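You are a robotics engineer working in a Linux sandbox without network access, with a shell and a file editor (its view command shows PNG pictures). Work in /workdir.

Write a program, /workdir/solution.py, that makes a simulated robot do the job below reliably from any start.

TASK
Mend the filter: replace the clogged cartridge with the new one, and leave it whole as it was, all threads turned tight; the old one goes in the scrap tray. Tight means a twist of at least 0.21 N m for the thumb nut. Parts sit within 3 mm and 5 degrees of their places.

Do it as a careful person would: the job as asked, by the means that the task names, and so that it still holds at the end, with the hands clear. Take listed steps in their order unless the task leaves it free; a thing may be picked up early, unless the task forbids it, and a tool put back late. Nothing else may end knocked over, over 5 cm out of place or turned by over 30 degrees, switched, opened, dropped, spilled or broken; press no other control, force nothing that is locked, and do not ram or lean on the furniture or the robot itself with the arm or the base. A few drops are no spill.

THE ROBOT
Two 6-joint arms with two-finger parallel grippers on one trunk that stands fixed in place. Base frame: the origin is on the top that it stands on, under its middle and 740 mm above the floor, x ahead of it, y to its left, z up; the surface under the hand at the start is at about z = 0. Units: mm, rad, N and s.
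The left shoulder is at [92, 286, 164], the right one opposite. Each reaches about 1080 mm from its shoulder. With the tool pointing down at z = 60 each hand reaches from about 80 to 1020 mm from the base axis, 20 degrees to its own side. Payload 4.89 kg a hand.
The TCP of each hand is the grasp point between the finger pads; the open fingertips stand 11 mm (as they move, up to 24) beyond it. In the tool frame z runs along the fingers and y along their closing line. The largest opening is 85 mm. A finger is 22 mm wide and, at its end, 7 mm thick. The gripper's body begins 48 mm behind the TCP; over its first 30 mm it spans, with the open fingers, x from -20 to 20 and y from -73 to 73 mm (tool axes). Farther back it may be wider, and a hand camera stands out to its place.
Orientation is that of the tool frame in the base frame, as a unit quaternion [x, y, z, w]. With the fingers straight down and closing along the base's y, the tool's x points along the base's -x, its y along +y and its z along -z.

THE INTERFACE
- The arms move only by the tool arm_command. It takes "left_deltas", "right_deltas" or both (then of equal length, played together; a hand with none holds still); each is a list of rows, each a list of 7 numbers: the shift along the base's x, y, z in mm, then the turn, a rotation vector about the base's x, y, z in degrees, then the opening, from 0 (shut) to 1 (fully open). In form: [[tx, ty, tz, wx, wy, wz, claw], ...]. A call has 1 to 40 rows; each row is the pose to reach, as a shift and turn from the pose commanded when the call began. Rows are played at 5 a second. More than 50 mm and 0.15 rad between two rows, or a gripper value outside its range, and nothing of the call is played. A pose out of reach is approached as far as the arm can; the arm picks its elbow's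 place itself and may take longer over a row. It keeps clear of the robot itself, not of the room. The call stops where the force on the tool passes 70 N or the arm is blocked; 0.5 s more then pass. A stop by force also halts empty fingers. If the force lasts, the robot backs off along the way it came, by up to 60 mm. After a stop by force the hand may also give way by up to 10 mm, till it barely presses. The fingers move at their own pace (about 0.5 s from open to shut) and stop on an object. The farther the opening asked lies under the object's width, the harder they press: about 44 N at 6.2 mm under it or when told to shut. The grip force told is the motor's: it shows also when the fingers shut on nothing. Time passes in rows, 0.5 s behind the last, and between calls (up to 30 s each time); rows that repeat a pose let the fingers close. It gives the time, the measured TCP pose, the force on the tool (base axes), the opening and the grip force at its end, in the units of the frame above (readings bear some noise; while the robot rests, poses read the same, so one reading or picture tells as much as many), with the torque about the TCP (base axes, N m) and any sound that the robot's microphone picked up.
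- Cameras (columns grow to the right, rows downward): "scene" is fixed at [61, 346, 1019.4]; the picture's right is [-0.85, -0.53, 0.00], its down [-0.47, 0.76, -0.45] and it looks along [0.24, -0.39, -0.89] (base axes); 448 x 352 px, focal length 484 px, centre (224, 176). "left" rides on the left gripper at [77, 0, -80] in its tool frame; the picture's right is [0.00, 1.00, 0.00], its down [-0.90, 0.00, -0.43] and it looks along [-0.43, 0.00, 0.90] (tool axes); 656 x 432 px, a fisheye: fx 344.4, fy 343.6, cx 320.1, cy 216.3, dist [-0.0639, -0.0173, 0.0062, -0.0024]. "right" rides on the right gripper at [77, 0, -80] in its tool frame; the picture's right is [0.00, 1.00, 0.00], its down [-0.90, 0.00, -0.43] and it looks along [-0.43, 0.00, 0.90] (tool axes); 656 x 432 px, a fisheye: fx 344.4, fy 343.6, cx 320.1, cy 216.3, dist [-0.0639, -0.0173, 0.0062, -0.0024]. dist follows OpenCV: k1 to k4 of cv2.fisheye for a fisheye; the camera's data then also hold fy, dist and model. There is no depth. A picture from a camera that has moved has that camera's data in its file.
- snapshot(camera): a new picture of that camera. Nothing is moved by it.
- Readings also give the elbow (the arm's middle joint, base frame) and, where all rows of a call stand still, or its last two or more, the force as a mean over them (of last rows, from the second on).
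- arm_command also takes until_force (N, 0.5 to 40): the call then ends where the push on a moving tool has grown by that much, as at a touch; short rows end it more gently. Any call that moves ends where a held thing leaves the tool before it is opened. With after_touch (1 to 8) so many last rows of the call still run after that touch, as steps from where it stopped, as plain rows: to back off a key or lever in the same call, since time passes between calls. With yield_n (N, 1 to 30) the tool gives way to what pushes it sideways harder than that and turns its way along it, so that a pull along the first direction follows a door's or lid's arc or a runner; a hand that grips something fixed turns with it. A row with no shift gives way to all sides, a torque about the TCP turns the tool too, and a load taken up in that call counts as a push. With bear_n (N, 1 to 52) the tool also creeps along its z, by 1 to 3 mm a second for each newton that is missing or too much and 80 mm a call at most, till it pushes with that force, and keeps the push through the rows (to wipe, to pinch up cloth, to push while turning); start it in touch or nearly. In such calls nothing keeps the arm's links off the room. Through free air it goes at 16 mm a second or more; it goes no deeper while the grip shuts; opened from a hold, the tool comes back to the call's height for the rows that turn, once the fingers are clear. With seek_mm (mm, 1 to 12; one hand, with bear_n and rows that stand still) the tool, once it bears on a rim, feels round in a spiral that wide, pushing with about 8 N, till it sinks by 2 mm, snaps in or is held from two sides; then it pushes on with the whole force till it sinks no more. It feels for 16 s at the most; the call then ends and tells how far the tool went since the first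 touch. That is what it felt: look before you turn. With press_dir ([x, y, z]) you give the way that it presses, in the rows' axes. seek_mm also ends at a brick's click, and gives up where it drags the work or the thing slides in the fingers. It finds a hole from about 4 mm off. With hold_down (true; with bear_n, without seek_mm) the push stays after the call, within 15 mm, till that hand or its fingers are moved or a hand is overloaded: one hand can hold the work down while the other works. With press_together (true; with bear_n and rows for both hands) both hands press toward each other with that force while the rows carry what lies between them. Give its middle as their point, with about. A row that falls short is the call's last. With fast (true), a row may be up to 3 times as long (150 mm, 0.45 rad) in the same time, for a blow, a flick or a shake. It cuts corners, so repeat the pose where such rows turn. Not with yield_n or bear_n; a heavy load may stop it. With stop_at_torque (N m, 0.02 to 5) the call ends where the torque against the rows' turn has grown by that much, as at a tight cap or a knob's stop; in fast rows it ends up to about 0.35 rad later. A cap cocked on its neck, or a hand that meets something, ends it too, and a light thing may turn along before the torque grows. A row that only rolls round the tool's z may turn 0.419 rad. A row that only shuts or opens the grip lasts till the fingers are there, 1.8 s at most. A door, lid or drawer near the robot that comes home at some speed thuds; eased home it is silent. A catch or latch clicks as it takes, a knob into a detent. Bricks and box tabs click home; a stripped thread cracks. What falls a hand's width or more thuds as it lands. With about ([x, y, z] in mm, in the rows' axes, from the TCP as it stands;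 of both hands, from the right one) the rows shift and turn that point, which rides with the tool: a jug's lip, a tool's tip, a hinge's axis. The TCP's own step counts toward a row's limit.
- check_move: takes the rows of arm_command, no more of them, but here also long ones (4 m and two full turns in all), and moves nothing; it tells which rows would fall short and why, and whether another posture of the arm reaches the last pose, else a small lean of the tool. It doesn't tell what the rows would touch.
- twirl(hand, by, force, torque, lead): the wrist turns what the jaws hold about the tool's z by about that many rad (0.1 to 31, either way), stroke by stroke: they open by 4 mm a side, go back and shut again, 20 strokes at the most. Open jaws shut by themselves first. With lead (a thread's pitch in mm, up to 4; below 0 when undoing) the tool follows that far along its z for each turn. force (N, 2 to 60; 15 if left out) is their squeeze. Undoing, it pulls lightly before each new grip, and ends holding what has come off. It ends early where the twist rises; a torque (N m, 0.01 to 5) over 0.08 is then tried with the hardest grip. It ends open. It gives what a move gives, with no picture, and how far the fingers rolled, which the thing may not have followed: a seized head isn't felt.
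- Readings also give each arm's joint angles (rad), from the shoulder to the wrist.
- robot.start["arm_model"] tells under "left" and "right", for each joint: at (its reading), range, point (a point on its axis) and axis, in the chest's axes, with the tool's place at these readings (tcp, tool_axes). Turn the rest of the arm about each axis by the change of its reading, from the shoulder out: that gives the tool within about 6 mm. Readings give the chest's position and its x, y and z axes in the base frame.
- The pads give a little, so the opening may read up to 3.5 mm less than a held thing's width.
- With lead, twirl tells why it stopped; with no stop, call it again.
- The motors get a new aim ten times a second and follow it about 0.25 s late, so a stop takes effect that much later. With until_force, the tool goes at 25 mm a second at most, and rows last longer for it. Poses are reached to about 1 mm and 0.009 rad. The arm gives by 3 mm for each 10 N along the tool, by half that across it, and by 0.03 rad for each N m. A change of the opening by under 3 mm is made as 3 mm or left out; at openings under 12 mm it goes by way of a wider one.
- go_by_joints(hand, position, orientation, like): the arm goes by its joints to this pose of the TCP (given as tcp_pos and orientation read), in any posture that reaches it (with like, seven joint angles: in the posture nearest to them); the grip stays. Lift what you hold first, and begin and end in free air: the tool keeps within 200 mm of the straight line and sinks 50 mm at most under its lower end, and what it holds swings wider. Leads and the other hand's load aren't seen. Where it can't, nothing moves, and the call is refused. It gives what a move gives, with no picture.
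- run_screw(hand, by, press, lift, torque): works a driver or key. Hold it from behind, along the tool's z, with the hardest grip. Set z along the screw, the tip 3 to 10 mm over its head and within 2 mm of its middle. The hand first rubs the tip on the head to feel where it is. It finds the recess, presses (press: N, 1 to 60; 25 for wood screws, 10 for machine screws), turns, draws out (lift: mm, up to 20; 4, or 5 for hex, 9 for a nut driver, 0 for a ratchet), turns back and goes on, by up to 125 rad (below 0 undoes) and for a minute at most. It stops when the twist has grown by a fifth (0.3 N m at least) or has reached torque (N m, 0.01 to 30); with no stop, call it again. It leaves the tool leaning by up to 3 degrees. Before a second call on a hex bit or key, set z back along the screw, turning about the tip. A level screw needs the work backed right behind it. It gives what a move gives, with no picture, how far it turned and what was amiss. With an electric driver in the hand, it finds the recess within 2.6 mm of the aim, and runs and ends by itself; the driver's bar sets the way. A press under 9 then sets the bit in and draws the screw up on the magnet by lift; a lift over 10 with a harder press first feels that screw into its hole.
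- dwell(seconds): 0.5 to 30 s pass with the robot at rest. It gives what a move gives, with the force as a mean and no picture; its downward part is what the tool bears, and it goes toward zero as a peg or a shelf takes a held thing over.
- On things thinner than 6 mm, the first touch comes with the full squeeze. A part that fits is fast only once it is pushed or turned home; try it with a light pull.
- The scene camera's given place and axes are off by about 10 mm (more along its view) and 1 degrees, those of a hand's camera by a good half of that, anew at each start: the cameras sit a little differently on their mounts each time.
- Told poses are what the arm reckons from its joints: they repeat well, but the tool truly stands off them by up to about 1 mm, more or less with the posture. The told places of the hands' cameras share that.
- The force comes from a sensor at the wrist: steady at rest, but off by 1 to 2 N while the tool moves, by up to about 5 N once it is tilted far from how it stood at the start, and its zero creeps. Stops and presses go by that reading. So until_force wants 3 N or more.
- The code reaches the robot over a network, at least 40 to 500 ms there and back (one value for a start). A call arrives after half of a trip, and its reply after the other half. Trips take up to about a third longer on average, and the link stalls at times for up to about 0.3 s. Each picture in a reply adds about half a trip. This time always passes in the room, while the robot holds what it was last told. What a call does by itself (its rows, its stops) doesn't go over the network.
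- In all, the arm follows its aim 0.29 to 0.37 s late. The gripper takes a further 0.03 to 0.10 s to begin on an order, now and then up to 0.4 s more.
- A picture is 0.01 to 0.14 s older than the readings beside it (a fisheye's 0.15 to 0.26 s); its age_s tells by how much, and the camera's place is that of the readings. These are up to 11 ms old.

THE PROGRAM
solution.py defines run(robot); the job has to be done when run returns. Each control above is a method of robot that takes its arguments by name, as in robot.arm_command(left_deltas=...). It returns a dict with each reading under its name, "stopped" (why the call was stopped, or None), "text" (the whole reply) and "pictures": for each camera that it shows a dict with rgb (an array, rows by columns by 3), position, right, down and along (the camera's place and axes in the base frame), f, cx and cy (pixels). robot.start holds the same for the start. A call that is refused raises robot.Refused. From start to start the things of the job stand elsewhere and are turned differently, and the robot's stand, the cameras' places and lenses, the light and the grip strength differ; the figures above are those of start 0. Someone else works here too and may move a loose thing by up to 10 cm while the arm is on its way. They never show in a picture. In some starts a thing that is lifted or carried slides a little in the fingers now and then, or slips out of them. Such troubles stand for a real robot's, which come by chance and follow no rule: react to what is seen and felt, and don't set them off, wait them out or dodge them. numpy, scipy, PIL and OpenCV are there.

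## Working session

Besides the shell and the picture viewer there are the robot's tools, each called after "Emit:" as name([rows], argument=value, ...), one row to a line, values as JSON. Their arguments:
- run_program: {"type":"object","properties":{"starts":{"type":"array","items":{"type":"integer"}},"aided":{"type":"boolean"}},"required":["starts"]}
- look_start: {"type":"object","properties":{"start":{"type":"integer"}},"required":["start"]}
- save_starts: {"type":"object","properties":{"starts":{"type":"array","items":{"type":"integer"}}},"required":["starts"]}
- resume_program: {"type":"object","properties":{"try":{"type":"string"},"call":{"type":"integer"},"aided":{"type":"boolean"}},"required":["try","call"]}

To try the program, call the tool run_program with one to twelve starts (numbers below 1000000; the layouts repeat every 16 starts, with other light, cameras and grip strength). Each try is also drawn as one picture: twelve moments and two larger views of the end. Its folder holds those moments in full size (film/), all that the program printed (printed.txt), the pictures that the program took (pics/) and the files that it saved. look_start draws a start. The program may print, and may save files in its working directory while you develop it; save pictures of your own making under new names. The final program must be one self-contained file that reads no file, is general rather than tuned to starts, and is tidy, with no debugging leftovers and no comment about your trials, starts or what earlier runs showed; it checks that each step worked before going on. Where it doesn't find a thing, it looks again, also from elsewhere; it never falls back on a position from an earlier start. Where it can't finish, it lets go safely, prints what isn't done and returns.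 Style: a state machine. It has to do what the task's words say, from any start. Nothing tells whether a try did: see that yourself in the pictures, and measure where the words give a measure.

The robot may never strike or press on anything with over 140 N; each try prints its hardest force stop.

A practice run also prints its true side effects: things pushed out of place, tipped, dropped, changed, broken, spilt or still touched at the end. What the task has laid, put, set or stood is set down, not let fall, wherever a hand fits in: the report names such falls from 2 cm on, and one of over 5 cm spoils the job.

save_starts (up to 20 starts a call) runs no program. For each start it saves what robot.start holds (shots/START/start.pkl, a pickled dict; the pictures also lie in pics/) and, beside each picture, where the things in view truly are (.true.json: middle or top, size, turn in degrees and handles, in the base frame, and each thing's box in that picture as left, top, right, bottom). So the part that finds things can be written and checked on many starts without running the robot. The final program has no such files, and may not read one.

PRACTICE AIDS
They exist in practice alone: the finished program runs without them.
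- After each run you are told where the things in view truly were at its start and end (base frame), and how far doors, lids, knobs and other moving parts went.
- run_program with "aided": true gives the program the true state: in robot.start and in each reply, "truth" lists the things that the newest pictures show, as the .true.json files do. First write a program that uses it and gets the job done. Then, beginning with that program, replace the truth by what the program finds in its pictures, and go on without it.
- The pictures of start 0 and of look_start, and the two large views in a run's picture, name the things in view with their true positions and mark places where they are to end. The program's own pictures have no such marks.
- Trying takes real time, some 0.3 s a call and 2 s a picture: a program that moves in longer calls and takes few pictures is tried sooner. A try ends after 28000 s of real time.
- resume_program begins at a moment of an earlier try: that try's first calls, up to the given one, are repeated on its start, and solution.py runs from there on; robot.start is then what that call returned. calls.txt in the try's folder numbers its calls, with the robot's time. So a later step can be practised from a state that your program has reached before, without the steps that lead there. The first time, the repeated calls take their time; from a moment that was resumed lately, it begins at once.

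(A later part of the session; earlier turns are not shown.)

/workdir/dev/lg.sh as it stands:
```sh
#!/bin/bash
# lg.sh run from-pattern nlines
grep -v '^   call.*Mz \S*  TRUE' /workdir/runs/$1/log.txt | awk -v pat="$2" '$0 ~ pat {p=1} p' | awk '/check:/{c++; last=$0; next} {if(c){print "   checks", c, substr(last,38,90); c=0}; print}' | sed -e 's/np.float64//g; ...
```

```bash
cd /workdir; dev/lg.sh 019_start13 'INJECT bell' 24 260; echo; dev/lg.sh 019_start1 'INJECT end' 34; echo ...; dev/lg.sh 019_start1 'INJECT new' 22
```

```text
 INJECT bell Pose(place=([538.8, 421.9, 111.1]), yaw=(97.09294091668774), pitch=-62, gap=85.0)
RECOVER bell/TABLE t=377.6 call=142 aim=[538.8 421.9 111.1] yaw=97 pitch=-62 place=[309.3 94.8 24. ] tip=0.0 turn=60
SEARCH bell/TABLE t=382.1 call=144 aim=[538.8 421.9 240.7] yaw=97 pitch=-62 place=[309.3 94.8 24. ] tip=0.0 turn=60
 spot#147 bell True [540.4 363.5 0. ] tip 90 turn 97 TRUE [545.0, 330.0] z-12.0 tilt 90 yaw 7.0
LOCATE bell/TABLE t=388.0 call=147 aim=[538.8 421.9 320. ] yaw=17 pitch=0 place=[540.4 363.5 0. ] tip=90 turn=97
 fit#151 90 [540.6 363.3 0. ] h 96 d=[ 0.2 -0.2 0. ] lean 0.0 q 0.46 tint 0.80 TRUE [545.0, 330.0] z-12.0 tilt 90 yaw 7.0
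 fit#151 90 [540.4 363.6 0.9] h 97 d=[-0.2 0.3 0.9] lean 0.1 q 0.62 tint 0.80 TRUE [545.0, 330.0] z-12.0 tilt 90 yaw 7.0
GRIP bell/TABLE t=400.9 call=151 aim=[540.2 364.5 110.6] yaw=-83 pitch=30 place=[540.6 363.3 0. ] tip=90 turn=96
 fit#154 90 [540.5 362.7 0. ] h 96 d=[-0. -0.7 0. ] lean 0.0 q 0.40 tint 0.10 TRUE [545.0, 330.0] z-12.0 tilt 90 yaw 7.0
CARRY bell/TABLE t=408.8 call=155 aim=[540.4 364.4 40.6] yaw=-84 pitch=30 place=[540.6 363.3 0. ] tip=90 turn=96
 call 159 t 420.9 tcp [571.0, 326.9, 333.6] open 77.4 F [1.6, -4.0, -3.1] Mz -0.29 the left wrist leant on something, up to 50 N | hardest press of base, trunk or arm so far: 49 N | stops so far: 1 | stopped in row 21 (left hand): the arm was blocked (hand on 
 TROUBLE stopped in row 21 (left hand): the arm was blocked (hand on something outside); the commanded pose is now the measured one
RECOVER bell/TABLE t=420.9 call=159 aim=[571. 326.9 333.6] yaw=-30 pitch=-53 place=[540.6 363.3 0. ] tip=0 turn=96
CARRY bell/TABLE t=420.9 call=159 aim=[571. 326.9 333.6] yaw=-30 pitch=-53 place=[540.6 363.3 0. ] tip=0 turn=96
 call 161 t 426.0 tcp [582.7, 327.4, 334.4] open 77.4 F [3.0, -4.5, -3.6] Mz -0.32 the left wrist leant on something, up to 63 N | hardest press of base, trunk or arm so far: 52 N | stops so far: 2 | stopped in row 18 (left hand): the arm was blocked (hand on 
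 TROUBLE stopped in row 18 (left hand): the arm was blocked (hand on something outside); the commanded pose is now the measured one
RECOVER bell/TABLE t=426.0 call=161 aim=[582.7 327.4 334.4] yaw=-30 pitch=-53 place=[540.6 363.3 0. ] tip=0 turn=96
CARRY bell/TABLE t=426.0 call=161 aim=[582.7 327.4 334.4] yaw=-30 pitch=-53 place=[540.6 363.3 0. ] tip=0 turn=96
 call 163 t 431.8 tcp [570.8, 327.5, 333.5] open 77.4 F [1.7, -3.8, -3.1] Mz -0.26 the left wrist leant on something, up to 51 N | hardest press of base, trunk or arm so far: 52 N | stops so far: 3 | stopped in row 18 (left hand): the arm was blocked (hand on 
 TROUBLE stopped in row 18 (left hand): the arm was blocked (hand on something outside); the commanded pose is now the measured one
RECOVER bell/TABLE t=431.8 call=163 aim=[570.8 327.5 333.5] yaw=-30 pitch=-52 place=[540.6 363.3 0. ] tip=0 turn=96
CARRY bell/TABLE t=431.8 call=163 aim=[570.8 327.5 333.5] yaw=-30 pitch=-52 place=[540.6 363.3 0. ] tip=0 turn=96
 call 165 t 437.7 tcp [567.4, 328.3, 339.5] open 77.4 F [1.9, -4.4, -2.9] Mz -0.31 the left wrist leant on something, up to 85 N | hardest press of base, trunk or arm so far: 83 N | stops so far: 4 | stopped in row 17 (left hand): the arm was blocked (hand on 
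 TROUBLE stopped in row 17 (left hand): the arm was blocked (hand on something outside); the commanded pose is now the measured one

 INJECT end cap Pose(place=([435. , 412.6, 155.4]), yaw=(135.76944426942202), pitch=-115, gap=85.0)
 call 226 t 587.4 tcp [434.8, 412.1, 155.1] open 85.0 F [4.4, 2.0, -1.1] Mz -0.48 heard: thud TRUE [462.0, 365.0] z0.0 tilt 0 yaw -44.0
RECOVER end cap/TABLE t=590.5 call=227 aim=[435. 412.6 155.4] yaw=136 pitch=-115 place=[310.6 95. 104. ] tip=0.0 turn=60
SEARCH end cap/TABLE t=595.6 call=229 aim=[435. 412.6 368.3] yaw=136 pitch=-115 place=[310.6 95. 104. ] tip=0.0 turn=60
 spot#232 end cap True [463.5 365.9 0. ] tip 0.0 turn 60 TRUE [462.0, 365.0] z0.0 tilt 0 yaw -44.0
LOCATE end cap/TABLE t=603.6 call=232 aim=[435. 412.6 368.3] yaw=20 pitch=0 place=[463.5 365.9 0. ] tip=0.0 turn=60
 fit#236 cap [463.1 365.8 0. ] h 60 d=[-0.5 -0.1 0. ] lean 0.0 q 0.66 tint 0.94 TRUE [462.0, 365.0] z0.0 tilt 0 yaw -44.0
 fit#236 cap [463.1 365.9 -0.1] h 60 d=[ 0. 0.1 -0.1] lean 0.4 q 0.66 tint 0.94 TRUE [462.0, 365.0] z0.0 tilt 0 yaw -44.0
NEXT_STEP end cap/TABLE t=614.4 call=236 aim=[463.5 365.9 102. ] yaw=60 pitch=0 place=[463.1 365.8 0. ] tip=0.0 turn=60
LOCATE clogged cartridge/TRAY t=617.5 call=237 aim=[463.5 365.9 238.4] yaw=60 pitch=0 place=[310.8 94.8 24. ] tip=0.0 turn=45
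 fit#241 clogged [311.2 94.8 24. ] h 45 d=[0.4 0. 0. ] lean 0.0 q 0.46 tint 0.76 TRUE [311.0, 95.0] z24.0 tilt 0 yaw -90.0
 fit#241 clogged [311.6 95.2 23.4] h 45 d=[ 0.4 0.4 -0.6] lean 0.3 q 0.47 tint 0.76 TRUE [311.0, 95.0] z24.0 tilt 0 yaw -90.0
GRIP clogged cartridge/TRAY t=625.0 call=241 aim=[310.8 94.8 172. ] yaw=45 pitch=0 place=[311.2 94.8 24. ] tip=0.0 turn=45
 fit#244 clogged [310.8 94.9 24. ] h 45 d=[-0.4 0. 0. ] lean 0.0 q 0.43 tint 0.81 TRUE [311.0, 95.0] z24.0 tilt 0 yaw -90.0
 INJECT clogged cartridge Pose(place=([549.9, 424.7, 64.6]), yaw=(-27.118497400823962), pitch=-62, gap=85.0)
 call 249 t 643.7 tcp [540.1, 425.5, 312.6] open 49.9 F [1.6, -2.1, -0.5] Mz -0.08 the left wrist leant on something, up to 52 N | hardest press of base, trunk or arm so 
RECOVER clogged cartridge/TRAY t=643.7 call=249 aim=[540.1 425.5 312.6] yaw=-27 pitch=-59 place=[311.2 94.8 24. ] tip=0.0 turn=45
CARRY clogged cartridge/TRAY t=643.7 call=249 aim=[540.1 425.5 312.6] yaw=-27 pitch=-59 place=[311.2 94.8 24. ] tip=0.0 turn=45
 fit#252 clogged [ 395.1 -227.9 217.8] h 45 d=[1.7 1.8 0. ] lean 2.7 q 0.73 tint 0.66 TRUE [393.0, -229.0] z217.0 tilt 0 yaw -90.0
 fit#252 clogged [ 394.9 -228. 216.5] h 45 d=[ 1.5 1.7 -1.3] lean 0.0 q 0.57 tint 0.65 TRUE [393.0, -229.0] z217.0 tilt 0 yaw -90.0
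 fit#252 tray [ 393. -229.7 0. ] h 98 d=[-0.5 -0.1 0. ] lean 0.0 q 0.70 tint 0.93 TRUE [394.0, -230.0] z0.0 tilt 0 yaw -83.0
 landing (([ 393. , -229.7, 4. ]), 45.0) regrip False -> PUT_DOWN
PUT_DOWN clogged cartridge/TRAY t=650.3 call=252 aim=[ 393.5 -229.7 296.2] yaw=45 pitch=0 place=[311.2 94.8 24. ] tip=0.0 turn=45
 call 254 t 661.7 tcp [392.9, -229.8, 82.4] open 49.9 F [0.4, -0.2, 0.6] Mz -0.02 hardest press of base, trunk or arm so far: 48 N | stops so far: 1 | stopped in row 30 (
 fit#255 clogged [ 393.6 -229.1 4.9] h 45 d=[0.7 0.7 1.8] lean 2.0 q 0.64 tint 0.36 TRUE [393.0, -229.0] z4.0 tilt 0 yaw -90.0
 fit#255 clogged [ 393.7 -228.9 3.6] h 45 d=[0.8 0.9 0.6] lean 0.0 q 0.52 tint 0.34 TRUE [393.0, -229.0] z4.0 tilt 0 yaw -90.0
LOCATE clogged cartridge/TRAY t=663.8 call=256 aim=[ 393. -229.7 82.4] yaw=45 pitch=0 place=[ 393. -229.7 4. ] tip=0.0 turn=45
 fit#260 clogged [ 393.8 -229.5 4. ] h 45 d=[0.8 0.2 0. ] lean 0.0 q 0.63 tint 0.83 TRUE [393.0, -229.0] z4.0 tilt 0 yaw -90.0
 fit#260 clogged [ 394. -229.2 4. ] h 45 d=[ 0.2 0.3 -0. ] lean 0.7 q 0.71 tint 0.83 TRUE [393.0, -229.0] z4.0 tilt 0 yaw -90.0
 bare 0.04
NEXT_STEP clogged cartridge/TRAY t=667.6 call=260 aim=[ 393. -229.7 152.1] yaw=45 pitch=0 place=[ 393.8 -229.5 4. ] tip=0.0 turn=45
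LOCATE new cartridge/SEAT t=670.3 call=261 aim=[ 393. -229.7 238.4] yaw=45 pitch=0 place=[ 267.3 -130.2 0. ] tip=0.0 turn=45
 fit#265 new cart [ 266.9 -129.8 0. ] h 90 d=[-0.5 0.4 0. ] lean 0.0 q 0.73 tint 0.99 TRUE [266.0, -130.0] z0.0 tilt 0 yaw -146.0
 fit#265 new cart [ 267.2 -129.6 0.2] h 90 d=[0.3 0.2 0.2] lean 0.5 q 0.74 tint 0.99 TRUE [266.0, -130.0] z0.0 tilt 0 yaw -146.0
...
 INJECT new cartridge Pose(place=([551.3, 409.5, 64.6]), yaw=(91.23076322941589), pitch=-62, gap=85.0)
RECOVER new cartridge/SEAT t=706.6 call=276 aim=[551.3 409.5 64.6] yaw=91 pitch=-62 place=[ 266.9 -129.8 0. ] tip=0.0 turn=90
SEARCH new cartridge/SEAT t=711.2 call=278 aim=[551.3 409.5 240.7] yaw=91 pitch=-62 place=[ 266.9 -129.8 0. ] tip=0.0 turn=90
 spot#281 new cartridge False [ 266.9 -129.8 0. ] tip 0.0 turn 90 TRUE [558.0, 395.0] z-11.0 tilt 90 yaw 180.0
 spot#284 new cartridge False [ 266.9 -129.8 0. ] tip 0.0 turn 90 TRUE [558.0, 395.0] z-11.0 tilt 90 yaw 180.0
 spot#287 new cartridge True [559.4 395.3 0. ] tip 90 turn 90 TRUE [558.0, 395.0] z-11.0 tilt 90 yaw 180.0
LOCATE new cartridge/SEAT t=734.1 call=287 aim=[551.3 409.5 320. ] yaw=-105 pitch=0 place=[559.4 395.3 0. ] tip=90 turn=90
 fit#291 90 [559.2 394.8 0. ] h 89 d=[-0.2 -0.5 0. ] lean 0.0 q 0.64 tint 0.90 TRUE [558.0, 395.0] z-11.0 tilt 90 yaw 180.0
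 fit#291 90 [559.2 394.3 -0.4] h 90 d=[-0. -0.5 -0.4] lean 0.5 q 0.70 tint 0.90 TRUE [558.0, 395.0] z-11.0 tilt 90 yaw 180.0
GRIP new cartridge/SEAT t=745.8 call=291 aim=[559.4 399.9 103.9] yaw=-90 pitch=30 place=[559.2 394.8 0. ] tip=90 turn=89
 fit#294 90 [558.8 394.4 0. ] h 89 d=[-0.4 -0.4 0. ] lean 0.0 q 0.60 tint 0.90 TRUE [558.0, 395.0] z-11.0 tilt 90 yaw 180.0
CARRY new cartridge/SEAT t=753.4 call=295 aim=[559.3 399.3 33.9] yaw=-91 pitch=30 place=[559.2 394.8 0. ] tip=90 turn=89
 fit#300 new cart [152. 99.8 225.1] h -135 d=[-0.3 -0.4 -0.7] lean 0.2 q 0.69 tint 1.00 TRUE [152.0, 100.0] z225.0 tilt 1 yaw 3.0
 fit#300 new cart [151.9 99.7 225.1] h -135 d=[-0.4 -0.5 -0.7] lean 0.0 q 0.70 tint 1.00 TRUE [152.0, 100.0] z225.0 tilt 1 yaw 3.0
 bare 1.00
 landing (([152., 100., 0.]), (-135.0)) regrip True -> PUT_DOWN
PUT_DOWN new cartridge/SEAT t=766.4 call=300 aim=[157.6 105.6 269.9] yaw=45 pitch=-60 place=[559.2 394.8 0. ] tip=0 turn=89
 call 302 t 778.2 tcp [157.5, 105.8, 44.6] open 50.7 F [-0.7, 0.1, 2.3] Mz 0.16 hardest press of base, trunk or arm so far: 48 N | stops so far: 1 | stopped in row 30 (le
 fit#303 new cart [151.7 100.1 -0.4] h -135 d=[-0.2 -0.2 -0.4] lean 0.3 q 0.70 tint 0.99 TRUE [151.0, 100.0] z0.0 tilt 0 yaw 3.0
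 fit#303 new cart [151.4 99.8 -0.5] h -135 d=[-0.5 -0.5 -0.5] lean 0.0 q 0.69 tint 0.99 TRUE [151.0, 100.0] z0.0 tilt 0 yaw 3.0
LOCATE new cartridge/SEAT t=780.4 call=304 aim=[157.6 105.6 44.6] yaw=45 pitch=-60 place=[152. 100. 0.] tip=0 turn=-135
 fit#309 new cart [151.8 99.5 0. ] h -135 d=[-0.2 -0.5 0. ] lean 0.0 q 0.76 tint 1.00 TRUE [151.0, 100.0] z0.0 tilt 0 yaw 3.0
```

```bash
cd /workdir; dev/lg.sh 019_start1 'LOCATE left thumb nut/SEAT' 75; dev/lg.sh 019_start8 'INJECT left' 30
```

```text
LOCATE left thumb nut/SEAT t=1124.1 call=449 aim=[309.7 33.1 238.5] yaw=-57 pitch=-0 place=[326.7 366.6 0. ] tip=0.0 turn=45
 fit#453 nut [326.9 366.4 0. ] h 45 d=[ 0.2 -0.2 0. ] lean 0.0 q 0.57 tint 0.99 TRUE [326.0, 366.0] z0.0 tilt 180 yaw -94.0
 fit#453 nut [327.1 366.6 -0.5] h 45 d=[ 0.2 0.2 -0.5] lean 0.4 q 0.57 tint 0.99 TRUE [326.0, 366.0] z0.0 tilt 180 yaw -94.0
GRIP left thumb nut/SEAT t=1135.5 call=453 aim=[326.7 366.6 95.5] yaw=45 pitch=0 place=[326.9 366.4 0. ] tip=0.0 turn=45
 fit#456 nut [326.9 366.6 0. ] h 45 d=[0. 0.2 0. ] lean 0.0 q 0.53 tint 0.95 TRUE [326.0, 366.0] z0.0 tilt 180 yaw -94.0
CARRY left thumb nut/SEAT t=1143.2 call=457 aim=[326.9 366.4 25.5] yaw=45 pitch=0 place=[326.9 366.4 0. ] tip=0.0 turn=45
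 fit#461 nut [310.9 156.6 214. ] h 45 d=[0.2 0.1 0.2] lean 0.5 q 0.55 tint 0.99 TRUE [310.0, 157.0] z214.0 tilt 180 yaw -94.0
 fit#461 nut [311.1 156.8 213.8] h 45 d=[0.4 0.3 0. ] lean 0.0 q 0.53 tint 0.99 TRUE [310.0, 157.0] z214.0 tilt 180 yaw -94.0
 landing (([310.8, 156.8, 191.5]), 45.0) regrip False -> PUT_DOWN
PUT_DOWN left thumb nut/SEAT t=1149.5 call=461 aim=[310.8 156.8 239.5] yaw=45 pitch=0 place=[326.9 366.4 0. ] tip=0.0 turn=45
 fit#464 nut [310.7 156.6 184.9] h 45 d=[0.1 0.1 0.3] lean 0.5 q 0.55 tint 0.99 TRUE [310.0, 157.0] z185.0 tilt 180 yaw -94.0
 fit#464 nut [310.9 156.9 184.6] h 45 d=[0.3 0.4 0. ] lean 0.0 q 0.54 tint 0.99 TRUE [310.0, 157.0] z185.0 tilt 180 yaw -94.0
CARRY left thumb nut/SEAT t=1153.2 call=464 aim=[310.8 156.8 209. ] yaw=45 pitch=0 place=[326.9 366.4 0. ] tip=180.0 turn=45
 fit#469 180.0 [344.1 252.3 214.2] h 30 d=[0.2 0.2 0.2] lean 0.2 q 0.52 tint 0.86 TRUE [344.0, 252.0] z214.0 tilt 180 yaw -108.0
 fit#469 180.0 [344.2 252.3 214.1] h 30 d=[0.3 0.2 0.1] lean 0.0 q 0.52 tint 0.86 TRUE [344.0, 252.0] z214.0 tilt 180 yaw -108.0
 bare 1.00
 landing (([344., 252., 0.]), (30.0)) regrip True -> PUT_DOWN
PUT_DOWN left thumb nut/SEAT t=1158.1 call=469 aim=[344. 252. 239.5] yaw=30 pitch=0 place=[326.9 366.4 0. ] tip=180.0 turn=45
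 call 471 t 1169.3 tcp [344.6, 251.9, 25.2] open 27.3 F [0.2, -0.4, 0.1] Mz -0.02 hardest press of base, trunk or arm so far: 48 N | stops so far: 1 | stopped in row 29 (
 fit#472 180.0 [344.7 252. 0.3] h 30 d=[0.1 0.1 0.6] lean 0.1 q 0.50 tint 0.83 TRUE [344.0, 252.0] z0.0 tilt 180 yaw -108.0
 fit#472 180.0 [344.8 252. 0.2] h 30 d=[0.2 0.1 0.5] lean 0.0 q 0.52 tint 0.83 TRUE [344.0, 252.0] z0.0 tilt 180 yaw -108.0
LOCATE left thumb nut/SEAT t=1171.3 call=473 aim=[344. 252. 25.2] yaw=30 pitch=0 place=[344. 252. 0.] tip=180.0 turn=30
 fit#478 180.0 [344. 251.8 0. ] h 30 d=[ 0. -0.2 0. ] lean 0.0 q 0.55 tint 0.64 TRUE [344.0, 252.0] z0.0 tilt 180 yaw -108.0
 fit#478 180.0 [343.8 251.6 -0.4] h 30 d=[-0.3 -0.2 -0.4] lean 0.1 q 0.56 tint 0.64 TRUE [344.0, 252.0] z0.0 tilt 180 yaw -108.0
GRIP left thumb nut/SEAT t=1188.9 call=478 aim=[351.7 256.5 98.4] yaw=-150 pitch=30 place=[344. 251.8 0. ] tip=180.0 turn=30
 fit#481 180.0 [343.9 251.3 0. ] h 30 d=[-0.2 -0.5 0. ] lean 0.0 q 0.53 tint 0.20 TRUE [344.0, 252.0] z0.0 tilt 180 yaw -108.0
CARRY left thumb nut/SEAT t=1196.7 call=482 aim=[351.8 256.3 28.4] yaw=-150 pitch=30 place=[344. 251.8 0. ] tip=180.0 turn=30
 fit#487 90 [363.5 280.5 228.2] h -150 d=[-0.4 -0.2 -0.2] lean 0.5 q 0.39 tint 0.82 TRUE [363.0, 280.0] z222.0 tilt 90 yaw 121.0
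 fit#487 90 [363.4 280.4 227.7] h -150 d=[-0.5 -0.2 -0.7] lean 0.0 q 0.32 tint 0.82 TRUE [363.0, 280.0] z222.0 tilt 90 yaw 121.0
 bare 1.00
 landing (([364., 280., 0.]), (-150.0)) regrip True -> PUT_DOWN
PUT_DOWN left thumb nut/SEAT t=1208.9 call=487 aim=[383. 291. 249.9] yaw=30 pitch=-60 place=[344. 251.8 0. ] tip=90 turn=30
 call 489 t 1220.7 tcp [383.0, 291.3, 21.8] open 27.3 F [0.2, -0.8, 1.2] Mz 0.04 hardest press of base, trunk or arm so far: 48 N | stops so far: 1 | stopped in row 30 (l
 fit#490 90 [363.7 280.2 -0.1] h -150 d=[-0.3 -0.2 0.1] lean 0.1 q 0.20 tint 0.76 TRUE [363.0, 280.0] z-6.0 tilt 90 yaw 120.0
 fit#490 90 [363.7 280.2 -0.1] h -150 d=[-0.3 -0.2 0.1] lean 0.0 q 0.20 tint 0.76 TRUE [363.0, 280.0] z-6.0 tilt 90 yaw 120.0
LOCATE left thumb nut/SEAT t=1222.8 call=491 aim=[383. 291. 21.8] yaw=30 pitch=-60 place=[364. 280. 0.] tip=90 turn=-150
 fit#496 90 [365.3 280.4 0. ] h -150 d=[1.3 0.4 0. ] lean 0.0 q 0.35 tint 0.49 TRUE [363.0, 280.0] z-6.0 tilt 90 yaw 120.0
 fit#496 90 [364.6 280.1 0.8] h -149 d=[-0.7 -0.3 0.8] lean 0.6 q 0.39 tint 0.47 TRUE [363.0, 280.0] z-6.0 tilt 90 yaw 120.0
SEARCH left thumb nut/SEAT t=1236.9 call=496 aim=[350.6 272.2 98.4] yaw=30 pitch=30 place=[364. 280. 0.] tip=90 turn=-150
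 spot#500 left thumb nut False [364. 280. 0.] tip 90 turn -150 TRUE [363.0, 280.0] z-6.0 tilt 90 yaw 120.0
 spot#503 left thumb nut True [364.5 279.9 0. ] tip 90 turn -149 TRUE [363.0, 280.0] z-6.0 tilt 90 yaw 120.0
LOCATE left thumb nut/SEAT t=1248.9 call=503 aim=[350.6 272.2 320. ] yaw=117 pitch=0 place=[364.5 279.9 0. ] tip=90 turn=-149
 fit#507 90 [364.7 280.2 0. ] h -150 d=[0.2 0.3 0. ] lean 0.0 q 0.40 tint 0.68 TRUE [363.0, 280.0] z-6.0 tilt 90 yaw 120.0
 fit#507 90 [364.4 280.1 0.7] h -149 d=[-0.3 -0.1 0.7] lean 0.6 q 0.44 tint 0.68 TRUE [363.0, 280.0] z-6.0 tilt 90 yaw 120.0
GRIP left thumb nut/SEAT t=1261.1 call=507 aim=[354.5 274. 99.8] yaw=31 pitch=10 place=[364.7 280.2 0. ] tip=90 turn=-150
 fit#510 90 [364.5 280.5 0. ] h -150 d=[-0.2 0.3 0. ] lean 0.0 q 0.44 tint 0.41 TRUE [363.0, 280.0] z-6.0 tilt 90 yaw 120.0
CARRY left thumb nut/SEAT t=1268.7 call=511 aim=[354.7 274.3 29.8] yaw=30 pitch=10 place=[364.7 280.2 0. ] tip=90 turn=-150
 fit#516 90 [352.2 244.6 217.6] h 90 d=[0.1 0.4 0.8] lean 0.2 q 0.19 tint 0.46 TRUE [352.0, 244.0] z210.0 tilt 90 yaw 0.0
 fit#516 90 [352.1 244.6 217.6] h 90 d=[0. 0.4 0.7] lean 0.0 q 0.17 tint 0.46 TRUE [352.0, 244.0] z210.0 tilt 90 yaw 0.0
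 bare 1.00
 landing (([352., 244., 0.]), (90.0)) regrip False -> PUT_DOWN
PUT_DOWN left thumb nut/SEAT t=1277.8 call=516 aim=[352. 255.6 246.5] yaw=-90 pitch=10 place=[364.7 280.2 0. ] tip=90 turn=-150
 call 518 t 1289.3 tcp [352.1, 255.8, 30.1] open 27.3 F [-0.3, -0.2, 1.1] Mz 0.01 hardest press of base, trunk or arm so far: 48 N | stops so far: 1 | stopped in row 29 (
 fit#519 90 [352.2 244.5 0.9] h 90 d=[0.1 0.3 0.7] lean 0.4 q 0.15 tint 0.41 TRUE [352.0, 244.0] z-6.0 tilt 90 yaw 0.0
 fit#519 90 [352.2 244.3 0.7] h 90 d=[0.1 0.1 0.4] lean 0.0 q 0.15 tint 0.42 TRUE [352.0, 244.0] z-6.0 tilt 90 yaw 0.0
LOCATE left thumb nut/SEAT t=1291.3 call=520 aim=[352. 255.6 30.1] yaw=-90 pitch=10 place=[352. 244. 0.] tip=90 turn=90
 fit#525 90 [352.3 243.9 0. ] h 91 d=[ 0.3 -0.1 0. ] lean 0.0 q 0.51 tint 0.48 TRUE [352.0, 244.0] z-6.0 tilt 90 yaw 0.0
 fit#525 90 [352.3 244.2 0.3] h 91 d=[0. 0.2 0.3] lean 0.3 q 0.54 tint 0.48 TRUE [352.0, 244.0] z-6.0 tilt 90 yaw 0.0
SEARCH left thumb nut/SEAT t=1304.2 call=525 aim=[352. 259.5 98.4] yaw=-90 pitch=30 place=[352. 244. 0.] tip=90 turn=90
 spot#529 left thumb nut False [352. 244. 0.] tip 90 turn 90 TRUE [352.0, 244.0] z-6.0 tilt 90 yaw 0.0
 spot#532 left thumb nut True [352.7 244.7 0. ] tip 90 turn 94 TRUE [352.0, 244.0] z-6.0 tilt 90 yaw 0.0
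LOCATE left thumb nut/SEAT t=1317.7 call=532 aim=[352. 259.5 320. ] yaw=115 pitch=0 place=[352.7 244.7 0. ] tip=90 turn=94
 fit#536 90 [352.3 244.4 0. ] h 93 d=[-0.5 -0.3 0. ] lean 0.0 q 0.46 tint 0.90 TRUE [352.0, 244.0] z-6.0 tilt 90 yaw 0.0
 fit#536 90 [352.4 244.6 -0.7] h 92 d=[ 0.2 0.1 -0.7] lean 0.5 q 0.48 tint 0.90 TRUE [352.0, 244.0] z-6.0 tilt 90 yaw 0.0
GRIP left thumb nut/SEAT t=1329.4 call=536 aim=[351.3 264.6 94. ] yaw=94 pitch=-60 place=[352.3 244.4 0. ] tip=90 turn=93
 fit#539 90 [352.3 244.7 0. ] h 93 d=[0. 0.2 0. ] lean 0.0 q 0.38 tint 0.82 TRUE [352.0, 244.0] z-6.0 tilt 90 yaw 0.0
CARRY left thumb nut/SEAT t=1337.1 call=540 aim=[351.2 264.3 24. ] yaw=93 pitch=-60 place=[352.3 244.4 0. ] tip=90 turn=93
 fit#544 nut [344.3 248.4 221.9] h -90 d=[-0. -0.2 -0.6] lean 0.2 q 0.65 tint 0.24 TRUE [344.0, 249.0] z221.0 tilt 2 yaw -135.0
 fit#544 nut [344.3 248.3 221.9] h -90 d=[-0. -0.3 -0.6] lean 0.0 q 0.65 tint 0.24 TRUE [344.0, 249.0] z221.0 tilt 2 yaw -135.0
 bare 1.00
 landing (([344., 248., 0.]), (-90.0)) regrip True -> PUT_DOWN
PUT_DOWN left thumb nut/SEAT t=1349.2 call=544 aim=[344. 258.9 249.7] yaw=-90 pitch=30 place=[352.3 244.4 0. ] tip=0 turn=93
 call 546 t 1360.8 tcp [344.6, 259.0, 26.6] open 27.3 F [-0.3, 0.6, -0.1] Mz 0.05 hardest press of base, trunk or arm so far: 48 N | stops so far: 1 | stopped in row 30 (
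 fit#547 nut [344.7 248.3 0.2] h -90 d=[0.1 0.2 0.1] lean 0.6 q 0.69 tint 0.02 TRUE [344.0, 248.0] z0.0 tilt 0 yaw -135.0
 fit#547 nut [344.7 247.8 0.1] h -90 d=[ 0.1 -0.3 -0.1] lean 0.0 q 0.67 tint 0.02 TRUE [344.0, 248.0] z0.0 tilt 0 yaw -135.0
 INJECT left thumb nut Pose(place=([360.7, 387.6, 156.6]), yaw=(42.416697596137915), pitch=-115, gap=85.0)
 call 51 t 133.3 tcp [361.1, 387.7, 156.9] open 85.1 F [-4.5, 1.1, -2.1] Mz 0.43 heard: thud TRUE [377.0, 403.0] z-4.0 tilt 90 yaw -49.0
RECOVER left thumb nut/TABLE t=136.2 call=52 aim=[360.7 387.6 156.6] yaw=42 pitch=-115 place=[309.6 157.1 185. ] tip=0.0 turn=45
SEARCH left thumb nut/TABLE t=140.8 call=54 aim=[360.7 387.6 368.3] yaw=42 pitch=-115 place=[309.6 157.1 185. ] tip=0.0 turn=45
 spot#57 left thumb nut True [377.9 403.5 0. ] tip 90 turn 43 TRUE [377.0, 403.0] z-4.0 tilt 90 yaw -49.0
LOCATE left thumb nut/TABLE t=145.8 call=57 aim=[360.7 387.6 368.3] yaw=20 pitch=0 place=[377.9 403.5 0. ] tip=90 turn=43
 fit#61 90 [377.3 403.4 0. ] h 43 d=[-0.5 -0.2 0. ] lean 0.0 q 0.39 tint 0.89 TRUE [377.0, 403.0] z-4.0 tilt 90 yaw -49.0
 fit#61 90 [377.3 403.4 0.4] h 42 d=[-0.1 0. 0.4] lean 0.4 q 0.40 tint 0.89 TRUE [377.0, 403.0] z-4.0 tilt 90 yaw -49.0
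GRIP left thumb nut/TABLE t=156.9 call=61 aim=[392.4 417.2 94. ] yaw=43 pitch=-60 place=[377.3 403.4 0. ] tip=90 turn=43
 fit#64 90 [377.6 403.2 0. ] h 43 d=[ 0.3 -0.2 0. ] lean 0.0 q 0.26 tint 0.83 TRUE [377.0, 403.0] z-4.0 tilt 90 yaw -49.0
LOCATE left thumb nut/TABLE t=161.9 call=64 aim=[392. 416.9 24. ] yaw=43 pitch=-60 place=[377.3 403.4 0. ] tip=90 turn=43
 fit#69 90 [377.6 403.3 0. ] h 42 d=[ 0.3 -0. 0. ] lean 0.0 q 0.45 tint 0.92 TRUE [377.0, 403.0] z-4.0 tilt 90 yaw -49.0
 fit#69 90 [377.4 403.3 -0. ] h 42 d=[-0.3 -0. -0. ] lean 0.6 q 0.47 tint 0.92 TRUE [377.0, 403.0] z-4.0 tilt 90 yaw -49.0
GRIP left thumb nut/TABLE t=175.8 call=69 aim=[390. 415.1 97.2] yaw=43 pitch=-40 place=[377.6 403.3 0. ] tip=90 turn=42
 fit#72 90 [378. 403.1 0. ] h 42 d=[ 0.3 -0.2 0. ] lean 0.0 q 0.31 tint 0.97 TRUE [377.0, 403.0] z-4.0 tilt 90 yaw -49.0
CARRY left thumb nut/TABLE t=182.3 call=73 aim=[390.4 414.9 27.2] yaw=42 pitch=-40 place=[377.6 403.3 0. ] tip=90 turn=42
 fit#78 90 [352.2 263.5 222.7] h 45 d=[-0.2 -0.2 -0.7] lean 0.7 q 0.09 tint 0.95 TRUE [352.0, 264.0] z219.0 tilt 90 yaw -46.0
 fit#78 90 [352.4 263.8 223. ] h 45 d=[ 0.1 0. -0.4] lean 0.0 q 0.06 tint 0.95 TRUE [352.0, 264.0] z219.0 tilt 90 yaw -46.0
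 bare 1.00
 landing (([352., 264., 0.]), (45.0)) regrip False -> PUT_DOWN
PUT_DOWN left thumb nut/TABLE t=189.8 call=78 aim=[364.2 276.2 250.1] yaw=45 pitch=-40 place=[377.6 403.3 0. ] tip=90 turn=42
 call 80 t 200.8 tcp [364.5, 275.5, 26.9] open 27.1 F [-2.5, 1.0, -0.6] Mz 0.22 stopped in row 30 (left hand): the force on the tool changed by as much as was asked; the 
 fit#81 90 [352.4 263.4 1.1] h 45 d=[0.1 0.1 1.4] lean 1.2 q 0.00 tint 0.91 TRUE [352.0, 263.0] z-2.0 tilt 90 yaw -45.0
 fit#81 90 [352.6 263.5 0.3] h 45 d=[0.3 0.2 0.7] lean 0.0 q 0.00 tint 0.91 TRUE [352.0, 263.0] z-2.0 tilt 90 yaw -45.0
LOCATE left thumb nut/TABLE t=202.5 call=82 aim=[364.2 276.2 26.9] yaw=45 pitch=-40 place=[352. 264. 0.] tip=90 turn=45
 fit#87 90 [350.5 262.2 0. ] h 45 d=[-1.5 -1.8 0. ] lean 0.0 q 0.39 tint 0.57 TRUE [352.0, 263.0] z-3.0 tilt 90 yaw -45.0
 fit#87 90 [351.1 262.7 0.6] h 45 d=[0.6 0.4 0.6] lean 0.8 q 0.44 tint 0.56 TRUE [352.0, 263.0] z-3.0 tilt 90 yaw -45.0
GRIP left thumb nut/TABLE t=220.1 call=87 aim=[363. 275. 98.4] yaw=-135 pitch=30 place=[350.5 262.2 0. ] tip=90 turn=45
 fit#90 90 [350.2 261.5 0. ] h 45 d=[-0.3 -0.7 0. ] lean 0.0 q 0.37 tint 0.29 TRUE [352.0, 263.0] z-3.0 tilt 90 yaw -45.0
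CARRY left thumb nut/TABLE t=226.7 call=91 aim=[361.4 273.2 28.4] yaw=-135 pitch=30 place=[350.5 262.2 0. ] tip=90 turn=45
```

View /workdir/runs/019_start13/film.png

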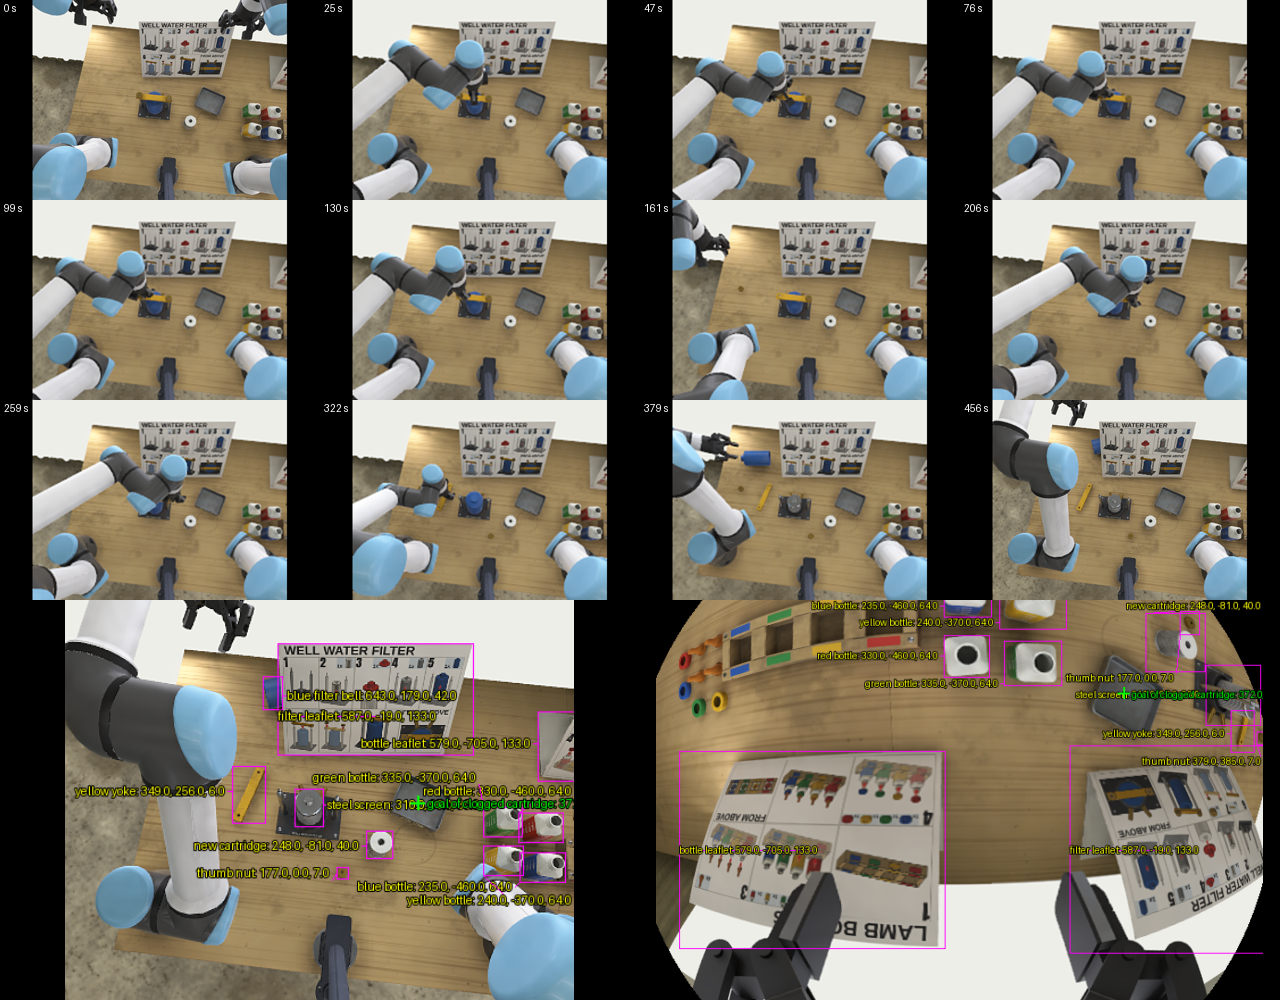

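```bash
cd /workdir && ls && wc -l src/*.py && cat dev/build.sh && cat src/a_geometry.py src/b_things.py
```

```text
dev
pics
runs
shots
solution.py
src
src_v1
src_v2
start0
  123 src/a_geometry.py
   75 src/b_things.py
  251 src/c_vision.py
   59 src/d_table.py
  146 src/e_hand.py
  190 src/f_plan.py
  524 src/g_job.py
 1368 total
#!/bin/bash
cd /workdir
if [ "$1" = final ]; then cat src/[a-z]_*.py > solution.py; else cat src/[a-z]_*.py dev/hook.py $2 > solution.py; fi
python3 -c "import ast;ast.parse(open('solution.py').read())" && wc -l solution.py
"""Mend the water filter: strip it, scrap the clogged cartridge, and rebuild it round the new one.

The left hand does the work and looks through its own camera. Lengths are in mm, angles in
degrees, and the place of a thing is the middle of its foot in the base frame.
"""
from collections import deque
from copy import copy
from dataclasses import dataclass, replace
from enum import Enum, auto
from functools import cache

import cv2
import numpy as np
from scipy.spatial.transform import Rotation

UP = np.array([0.0, 0.0, 1.0])


# ---------------------------------------------------------------------------- geometry

def unit(v):
    return v / np.maximum(np.linalg.norm(v, axis=-1, keepdims=True), 1e-9)


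def spin(x=0.0, y=0.0, z=0.0):
    return Rotation.from_rotvec([x, y, z], degrees=True).as_matrix()


def heading(axes):
    """The turn about the vertical, read off the y axis."""
    return float(np.degrees(np.arctan2(-axes[0, 1], axes[1, 1])))


def lean(axes):
    return float(np.degrees(np.arccos(min(axes[2, 2], 1.0))))


def wrap(angle, period=360.0):
    return (angle + period / 2) % period - period / 2


def apart(a, b):
    """Level distance."""
    return np.linalg.norm(np.asarray(a)[..., :2] - np.asarray(b)[..., :2], axis=-1)


def lattice(*spans, step):
    """Points that fill a rectangle or a box, its faces included."""
    ticks = [np.linspace(a, b, int(np.ceil(abs(b - a) / step)) + 1) for a, b in spans]
    return np.stack(np.meshgrid(*ticks, indexing="ij"), -1).reshape(-1, len(spans))


def circle(radius, z, count, y=0.0):
    a = np.linspace(0, 2 * np.pi, count, endpoint=False)
    return np.column_stack([radius * np.cos(a), y + radius * np.sin(a), np.full(count, float(z))])


class Shape:
    """A solid in its own frame.

    drums: (y, radius, bottom, top); boxes: (half x, half y, bottom, top);
    rings: (y, radius, z), the rims of holes and chamfers; wall: the thickness of boxes that are open on top.
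    """

    def __init__(self, drums=(), boxes=(), rings=(), wall=np.inf):
        self.drums, self.boxes, self.rings = drums, boxes, rings
        pieces = []
        for a, b, low, high in boxes:
            box = lattice((-a, a), (-b, b), (low, high), step=4)
            pieces.append(box[(abs(box[:, :2]) > (a - wall, b - wall)).any(1) | (box[:, 2] == low)])
        for y, radius, low, high in drums:
            pieces += [circle(r, z, int(1.6 * r) + 1, y) for r in np.arange(radius, 0, -4)
                       for z in np.linspace(low, high, 2 if r < radius else int((high - low) / 4) + 2)]
        self.cloud = np.vstack(pieces)
        self.origin, self.axes = np.zeros(3), np.eye(3)

    def tipped(self, tip, waist):
        """The solid tipped about y, resting on z = 0 with its axis' point at the waist over the origin."""
        shape = copy(self)
        shape.axes = spin(y=tip)
        shape.origin = -np.array([waist * shape.axes[0, 2], 0, (self.cloud @ shape.axes[2]).min()])
        shape.cloud = shape.origin + self.cloud @ shape.axes.T
        return shape

    def holds(self, points):
        x, y, z = np.moveaxis(points, -1, 0)
        inside = np.zeros(x.shape, bool)
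        for c, radius, low, high in self.drums:
            inside |= (np.hypot(x, y - c) < radius - 0.1) & (z > low + 0.1) & (z < high - 0.1)
        for a, b, low, high in self.boxes:
            inside |= (abs(x) < a - 0.1) & (abs(y) < b - 0.1) & (z > low + 0.1) & (z < high - 0.1)
        return inside

    def edges(self, eye, step=2.0):
        """Points on the edges and outlines that show from eye, with their directions."""
        rings, lines, eye = list(self.rings), [], (eye - self.origin) @ self.axes
        for y, radius, low, high in self.drums:
            rings += [(y, radius, low), (y, radius, high)]
            away = np.hypot(eye[0], eye[1] - y)
            if away > radius:
                for side in (-1, 1):
                    a = np.arctan2(eye[1] - y, eye[0]) + side * np.arccos(radius / away)
                    at = radius * np.cos(a), y + radius * np.sin(a)
                    lines.append(((*at, low), (*at, high), 2 * step))
        for a, b, low, high in self.boxes:
            for z in (low, high):
                corners = [(a, b, z), (-a, b, z), (-a, -b, z), (a, -b, z)]
                lines += [(corners[k - 1], corners[k], step) for k in range(4)]
        points, directions = [], []
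        for y, radius, z in rings:
            points.append(circle(radius, z, max(16, int(2 * np.pi * radius / step)), y))
            directions.append(unit(np.cross(UP, points[-1] - [0, y, z])))
        for start, end, spacing in lines:
            run = np.subtract(end, start)
            count = max(1, int(np.linalg.norm(run) / spacing))
            points.append(start + np.outer((np.arange(count) + 0.5) / count, run))
            directions.append(np.tile(unit(run), (count, 1)))
        points, directions = np.vstack(points), np.vstack(directions)
        rays = points[:, None] + unit(eye - points)[:, None] * np.geomspace(0.5, 220, 48)[:, None]
        shown = ~self.holds(rays).any(1)
        return self.origin + points[shown] @ self.axes.T, directions[shown] @ self.axes.T


# ---------------------------------------------------------------------------- the things

def fingertip(opening):
    """How far the fingertips stand beyond the TCP."""
    return float(np.interp(opening, [20, 28, 40, 52, 70, 85], [24.4, 24.0, 22.9, 20.9, 16.5, 11.4]))


@dataclass(frozen=True, eq=False)
class Kind:
    """What a thing looks like and how it is held."""
    shape: Shape
    tint: tuple             # log red/green and log blue/green against the table's wood
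    spread: tuple           # how far the tint may stray
    spots: np.ndarray       # points that show the tint from above
    period: float = 0.0     # the turn after which it looks the same; 0 if it is round
    width: float = 0.0      # between the pads
    grip: float = 0.0       # the TCP's height over the foot
    gap: float = 0.0        # the opening to come down with
    rests: tuple = ()       # how far it may be tipped after a fall
    waist: tuple = ()       # the height and the width at which it is taken then
    flank: tuple = ()       # the tint and spread that it shows then, if they differ
    tip: float = 0.0

    @property
    def round(self):
        return not self.period

    @property
    def pads(self):
        """How far the part of the pads that grips lies beyond the TCP."""
        return fingertip(self.width) - 12


@cache
def tipped(kind, tip):
    """A kind of thing as it lies after a fall; its top points along x."""
    if not tip:
        return kind
    height, width = kind.waist
    shape = kind.shape.tipped(tip, height)
    cloud = shape.cloud[(abs(shape.cloud[:, 1]) < 0.3 * width) & (shape.cloud[:, 2] > 0.7 * shape.cloud[:, 2].max())]
    spots = 0.8 * cloud[::len(cloud) // 16] + 0.2 * cloud.mean(0)
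    period = 0 if tip == 180 else 180 if np.isclose(2 * height, kind.shape.cloud[:, 2].max()) else 360
    grip = (shape.origin + height * shape.axes[:, 2])[2] + fingertip(width) - 12
    return Kind(shape, *(kind.flank or (kind.tint, kind.spread)), spots, period, width, grip, min(width + 22, 85), tip=tip)


STUD_Y = 62.0
STUD_TOP = 199.0
YOKE_SPOTS = lattice((-7, 7), (-42, 42), (12, 12), step=14)
GREY = (-0.175, 0.34), (0.07, 0.10)
CARTRIDGE = Shape(drums=[(0, 26, 0, 80)], rings=[(0, 6.9, 80), (0, 6.9, 0)])

NUT = Kind(Shape(drums=[(0, 13.1, 0, 13)], rings=[(0, 2.8, 13), (0, 3.2, 0)]), (0.04, -0.40), (0.08, 0.13),
           circle(8, 13, 10), width=27.5, grip=25.5, gap=46, rests=(90,), waist=(6.5, 27.5))
YOKE = Kind(Shape(boxes=[(12, 76, 0, 12)], rings=[(STUD_Y, 3.5, 12), (-STUD_Y, 3.5, 12)]), (0.08, -0.74), (0.10, 0.22),
            YOKE_SPOTS, period=180, width=24, grip=25, gap=46)
BELL = Kind(Shape(drums=[(0, 38.8, 1, 126.5), (0, 15.6, 128, 147.7)]), (-0.45, 0.73), (0.20, 0.20),
            circle(28, 128, 12), width=32, grip=154, gap=56, rests=(90,), waist=(108, 77))
SCREEN = Kind(Shape(drums=[(0, 30.9, 0, 105), (0, 8.4, 107, 122)]), *GREY,
              circle(22, 107, 12), width=18, grip=134, gap=44, rests=(90,), waist=(76, 61))
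CAP = Kind(Shape(drums=[(0, 24, 1, 5.2), (0, 10.7, 5.2, 20.1)]), (0.82, 0.24), (0.25, 0.15),
           circle(17, 5, 12), width=22, grip=32, gap=46, rests=(132, 180), waist=(3, 47))
NEW = Kind(CARTRIDGE, *GREY, circle(17, 80, 12), width=51, grip=78, gap=74, rests=(90,), waist=(40, 51))
CLOGGED = replace(NEW, tint=(0.14, -0.10), spread=(0.06, 0.09), flank=((0.25, -0.05), (0.15, 0.2)))
TRAY = Kind(Shape(boxes=[(63, 53, 3, 30)], wall=6),
            *GREY, lattice((-45, 45), (-36, 36), (15, 15), step=24), period=180)
FILTER = Kind(Shape(drums=[(STUD_Y, 13.5, 185, 197.1), (-STUD_Y, 13.5, 185, 197.1), (0, 39, 28, 149.8)],
                    boxes=[(12, 75.8, 173, 185), (54.8, 79.6, 0, 5)],
                    rings=[(STUD_Y, 2.95, 197.1), (-STUD_Y, 2.95, 197.1)]),
              YOKE.tint, YOKE.spread, YOKE_SPOTS + 173 * UP, period=180)
FRAME = Shape(drums=[(STUD_Y, 7, 0, STUD_TOP), (-STUD_Y, 7, 0, STUD_TOP), (0, 6, 0, 113), (0, 46, 0, 32)],
              boxes=[(55, 80, 0, 6), (85, 40, 0, 24)])
```

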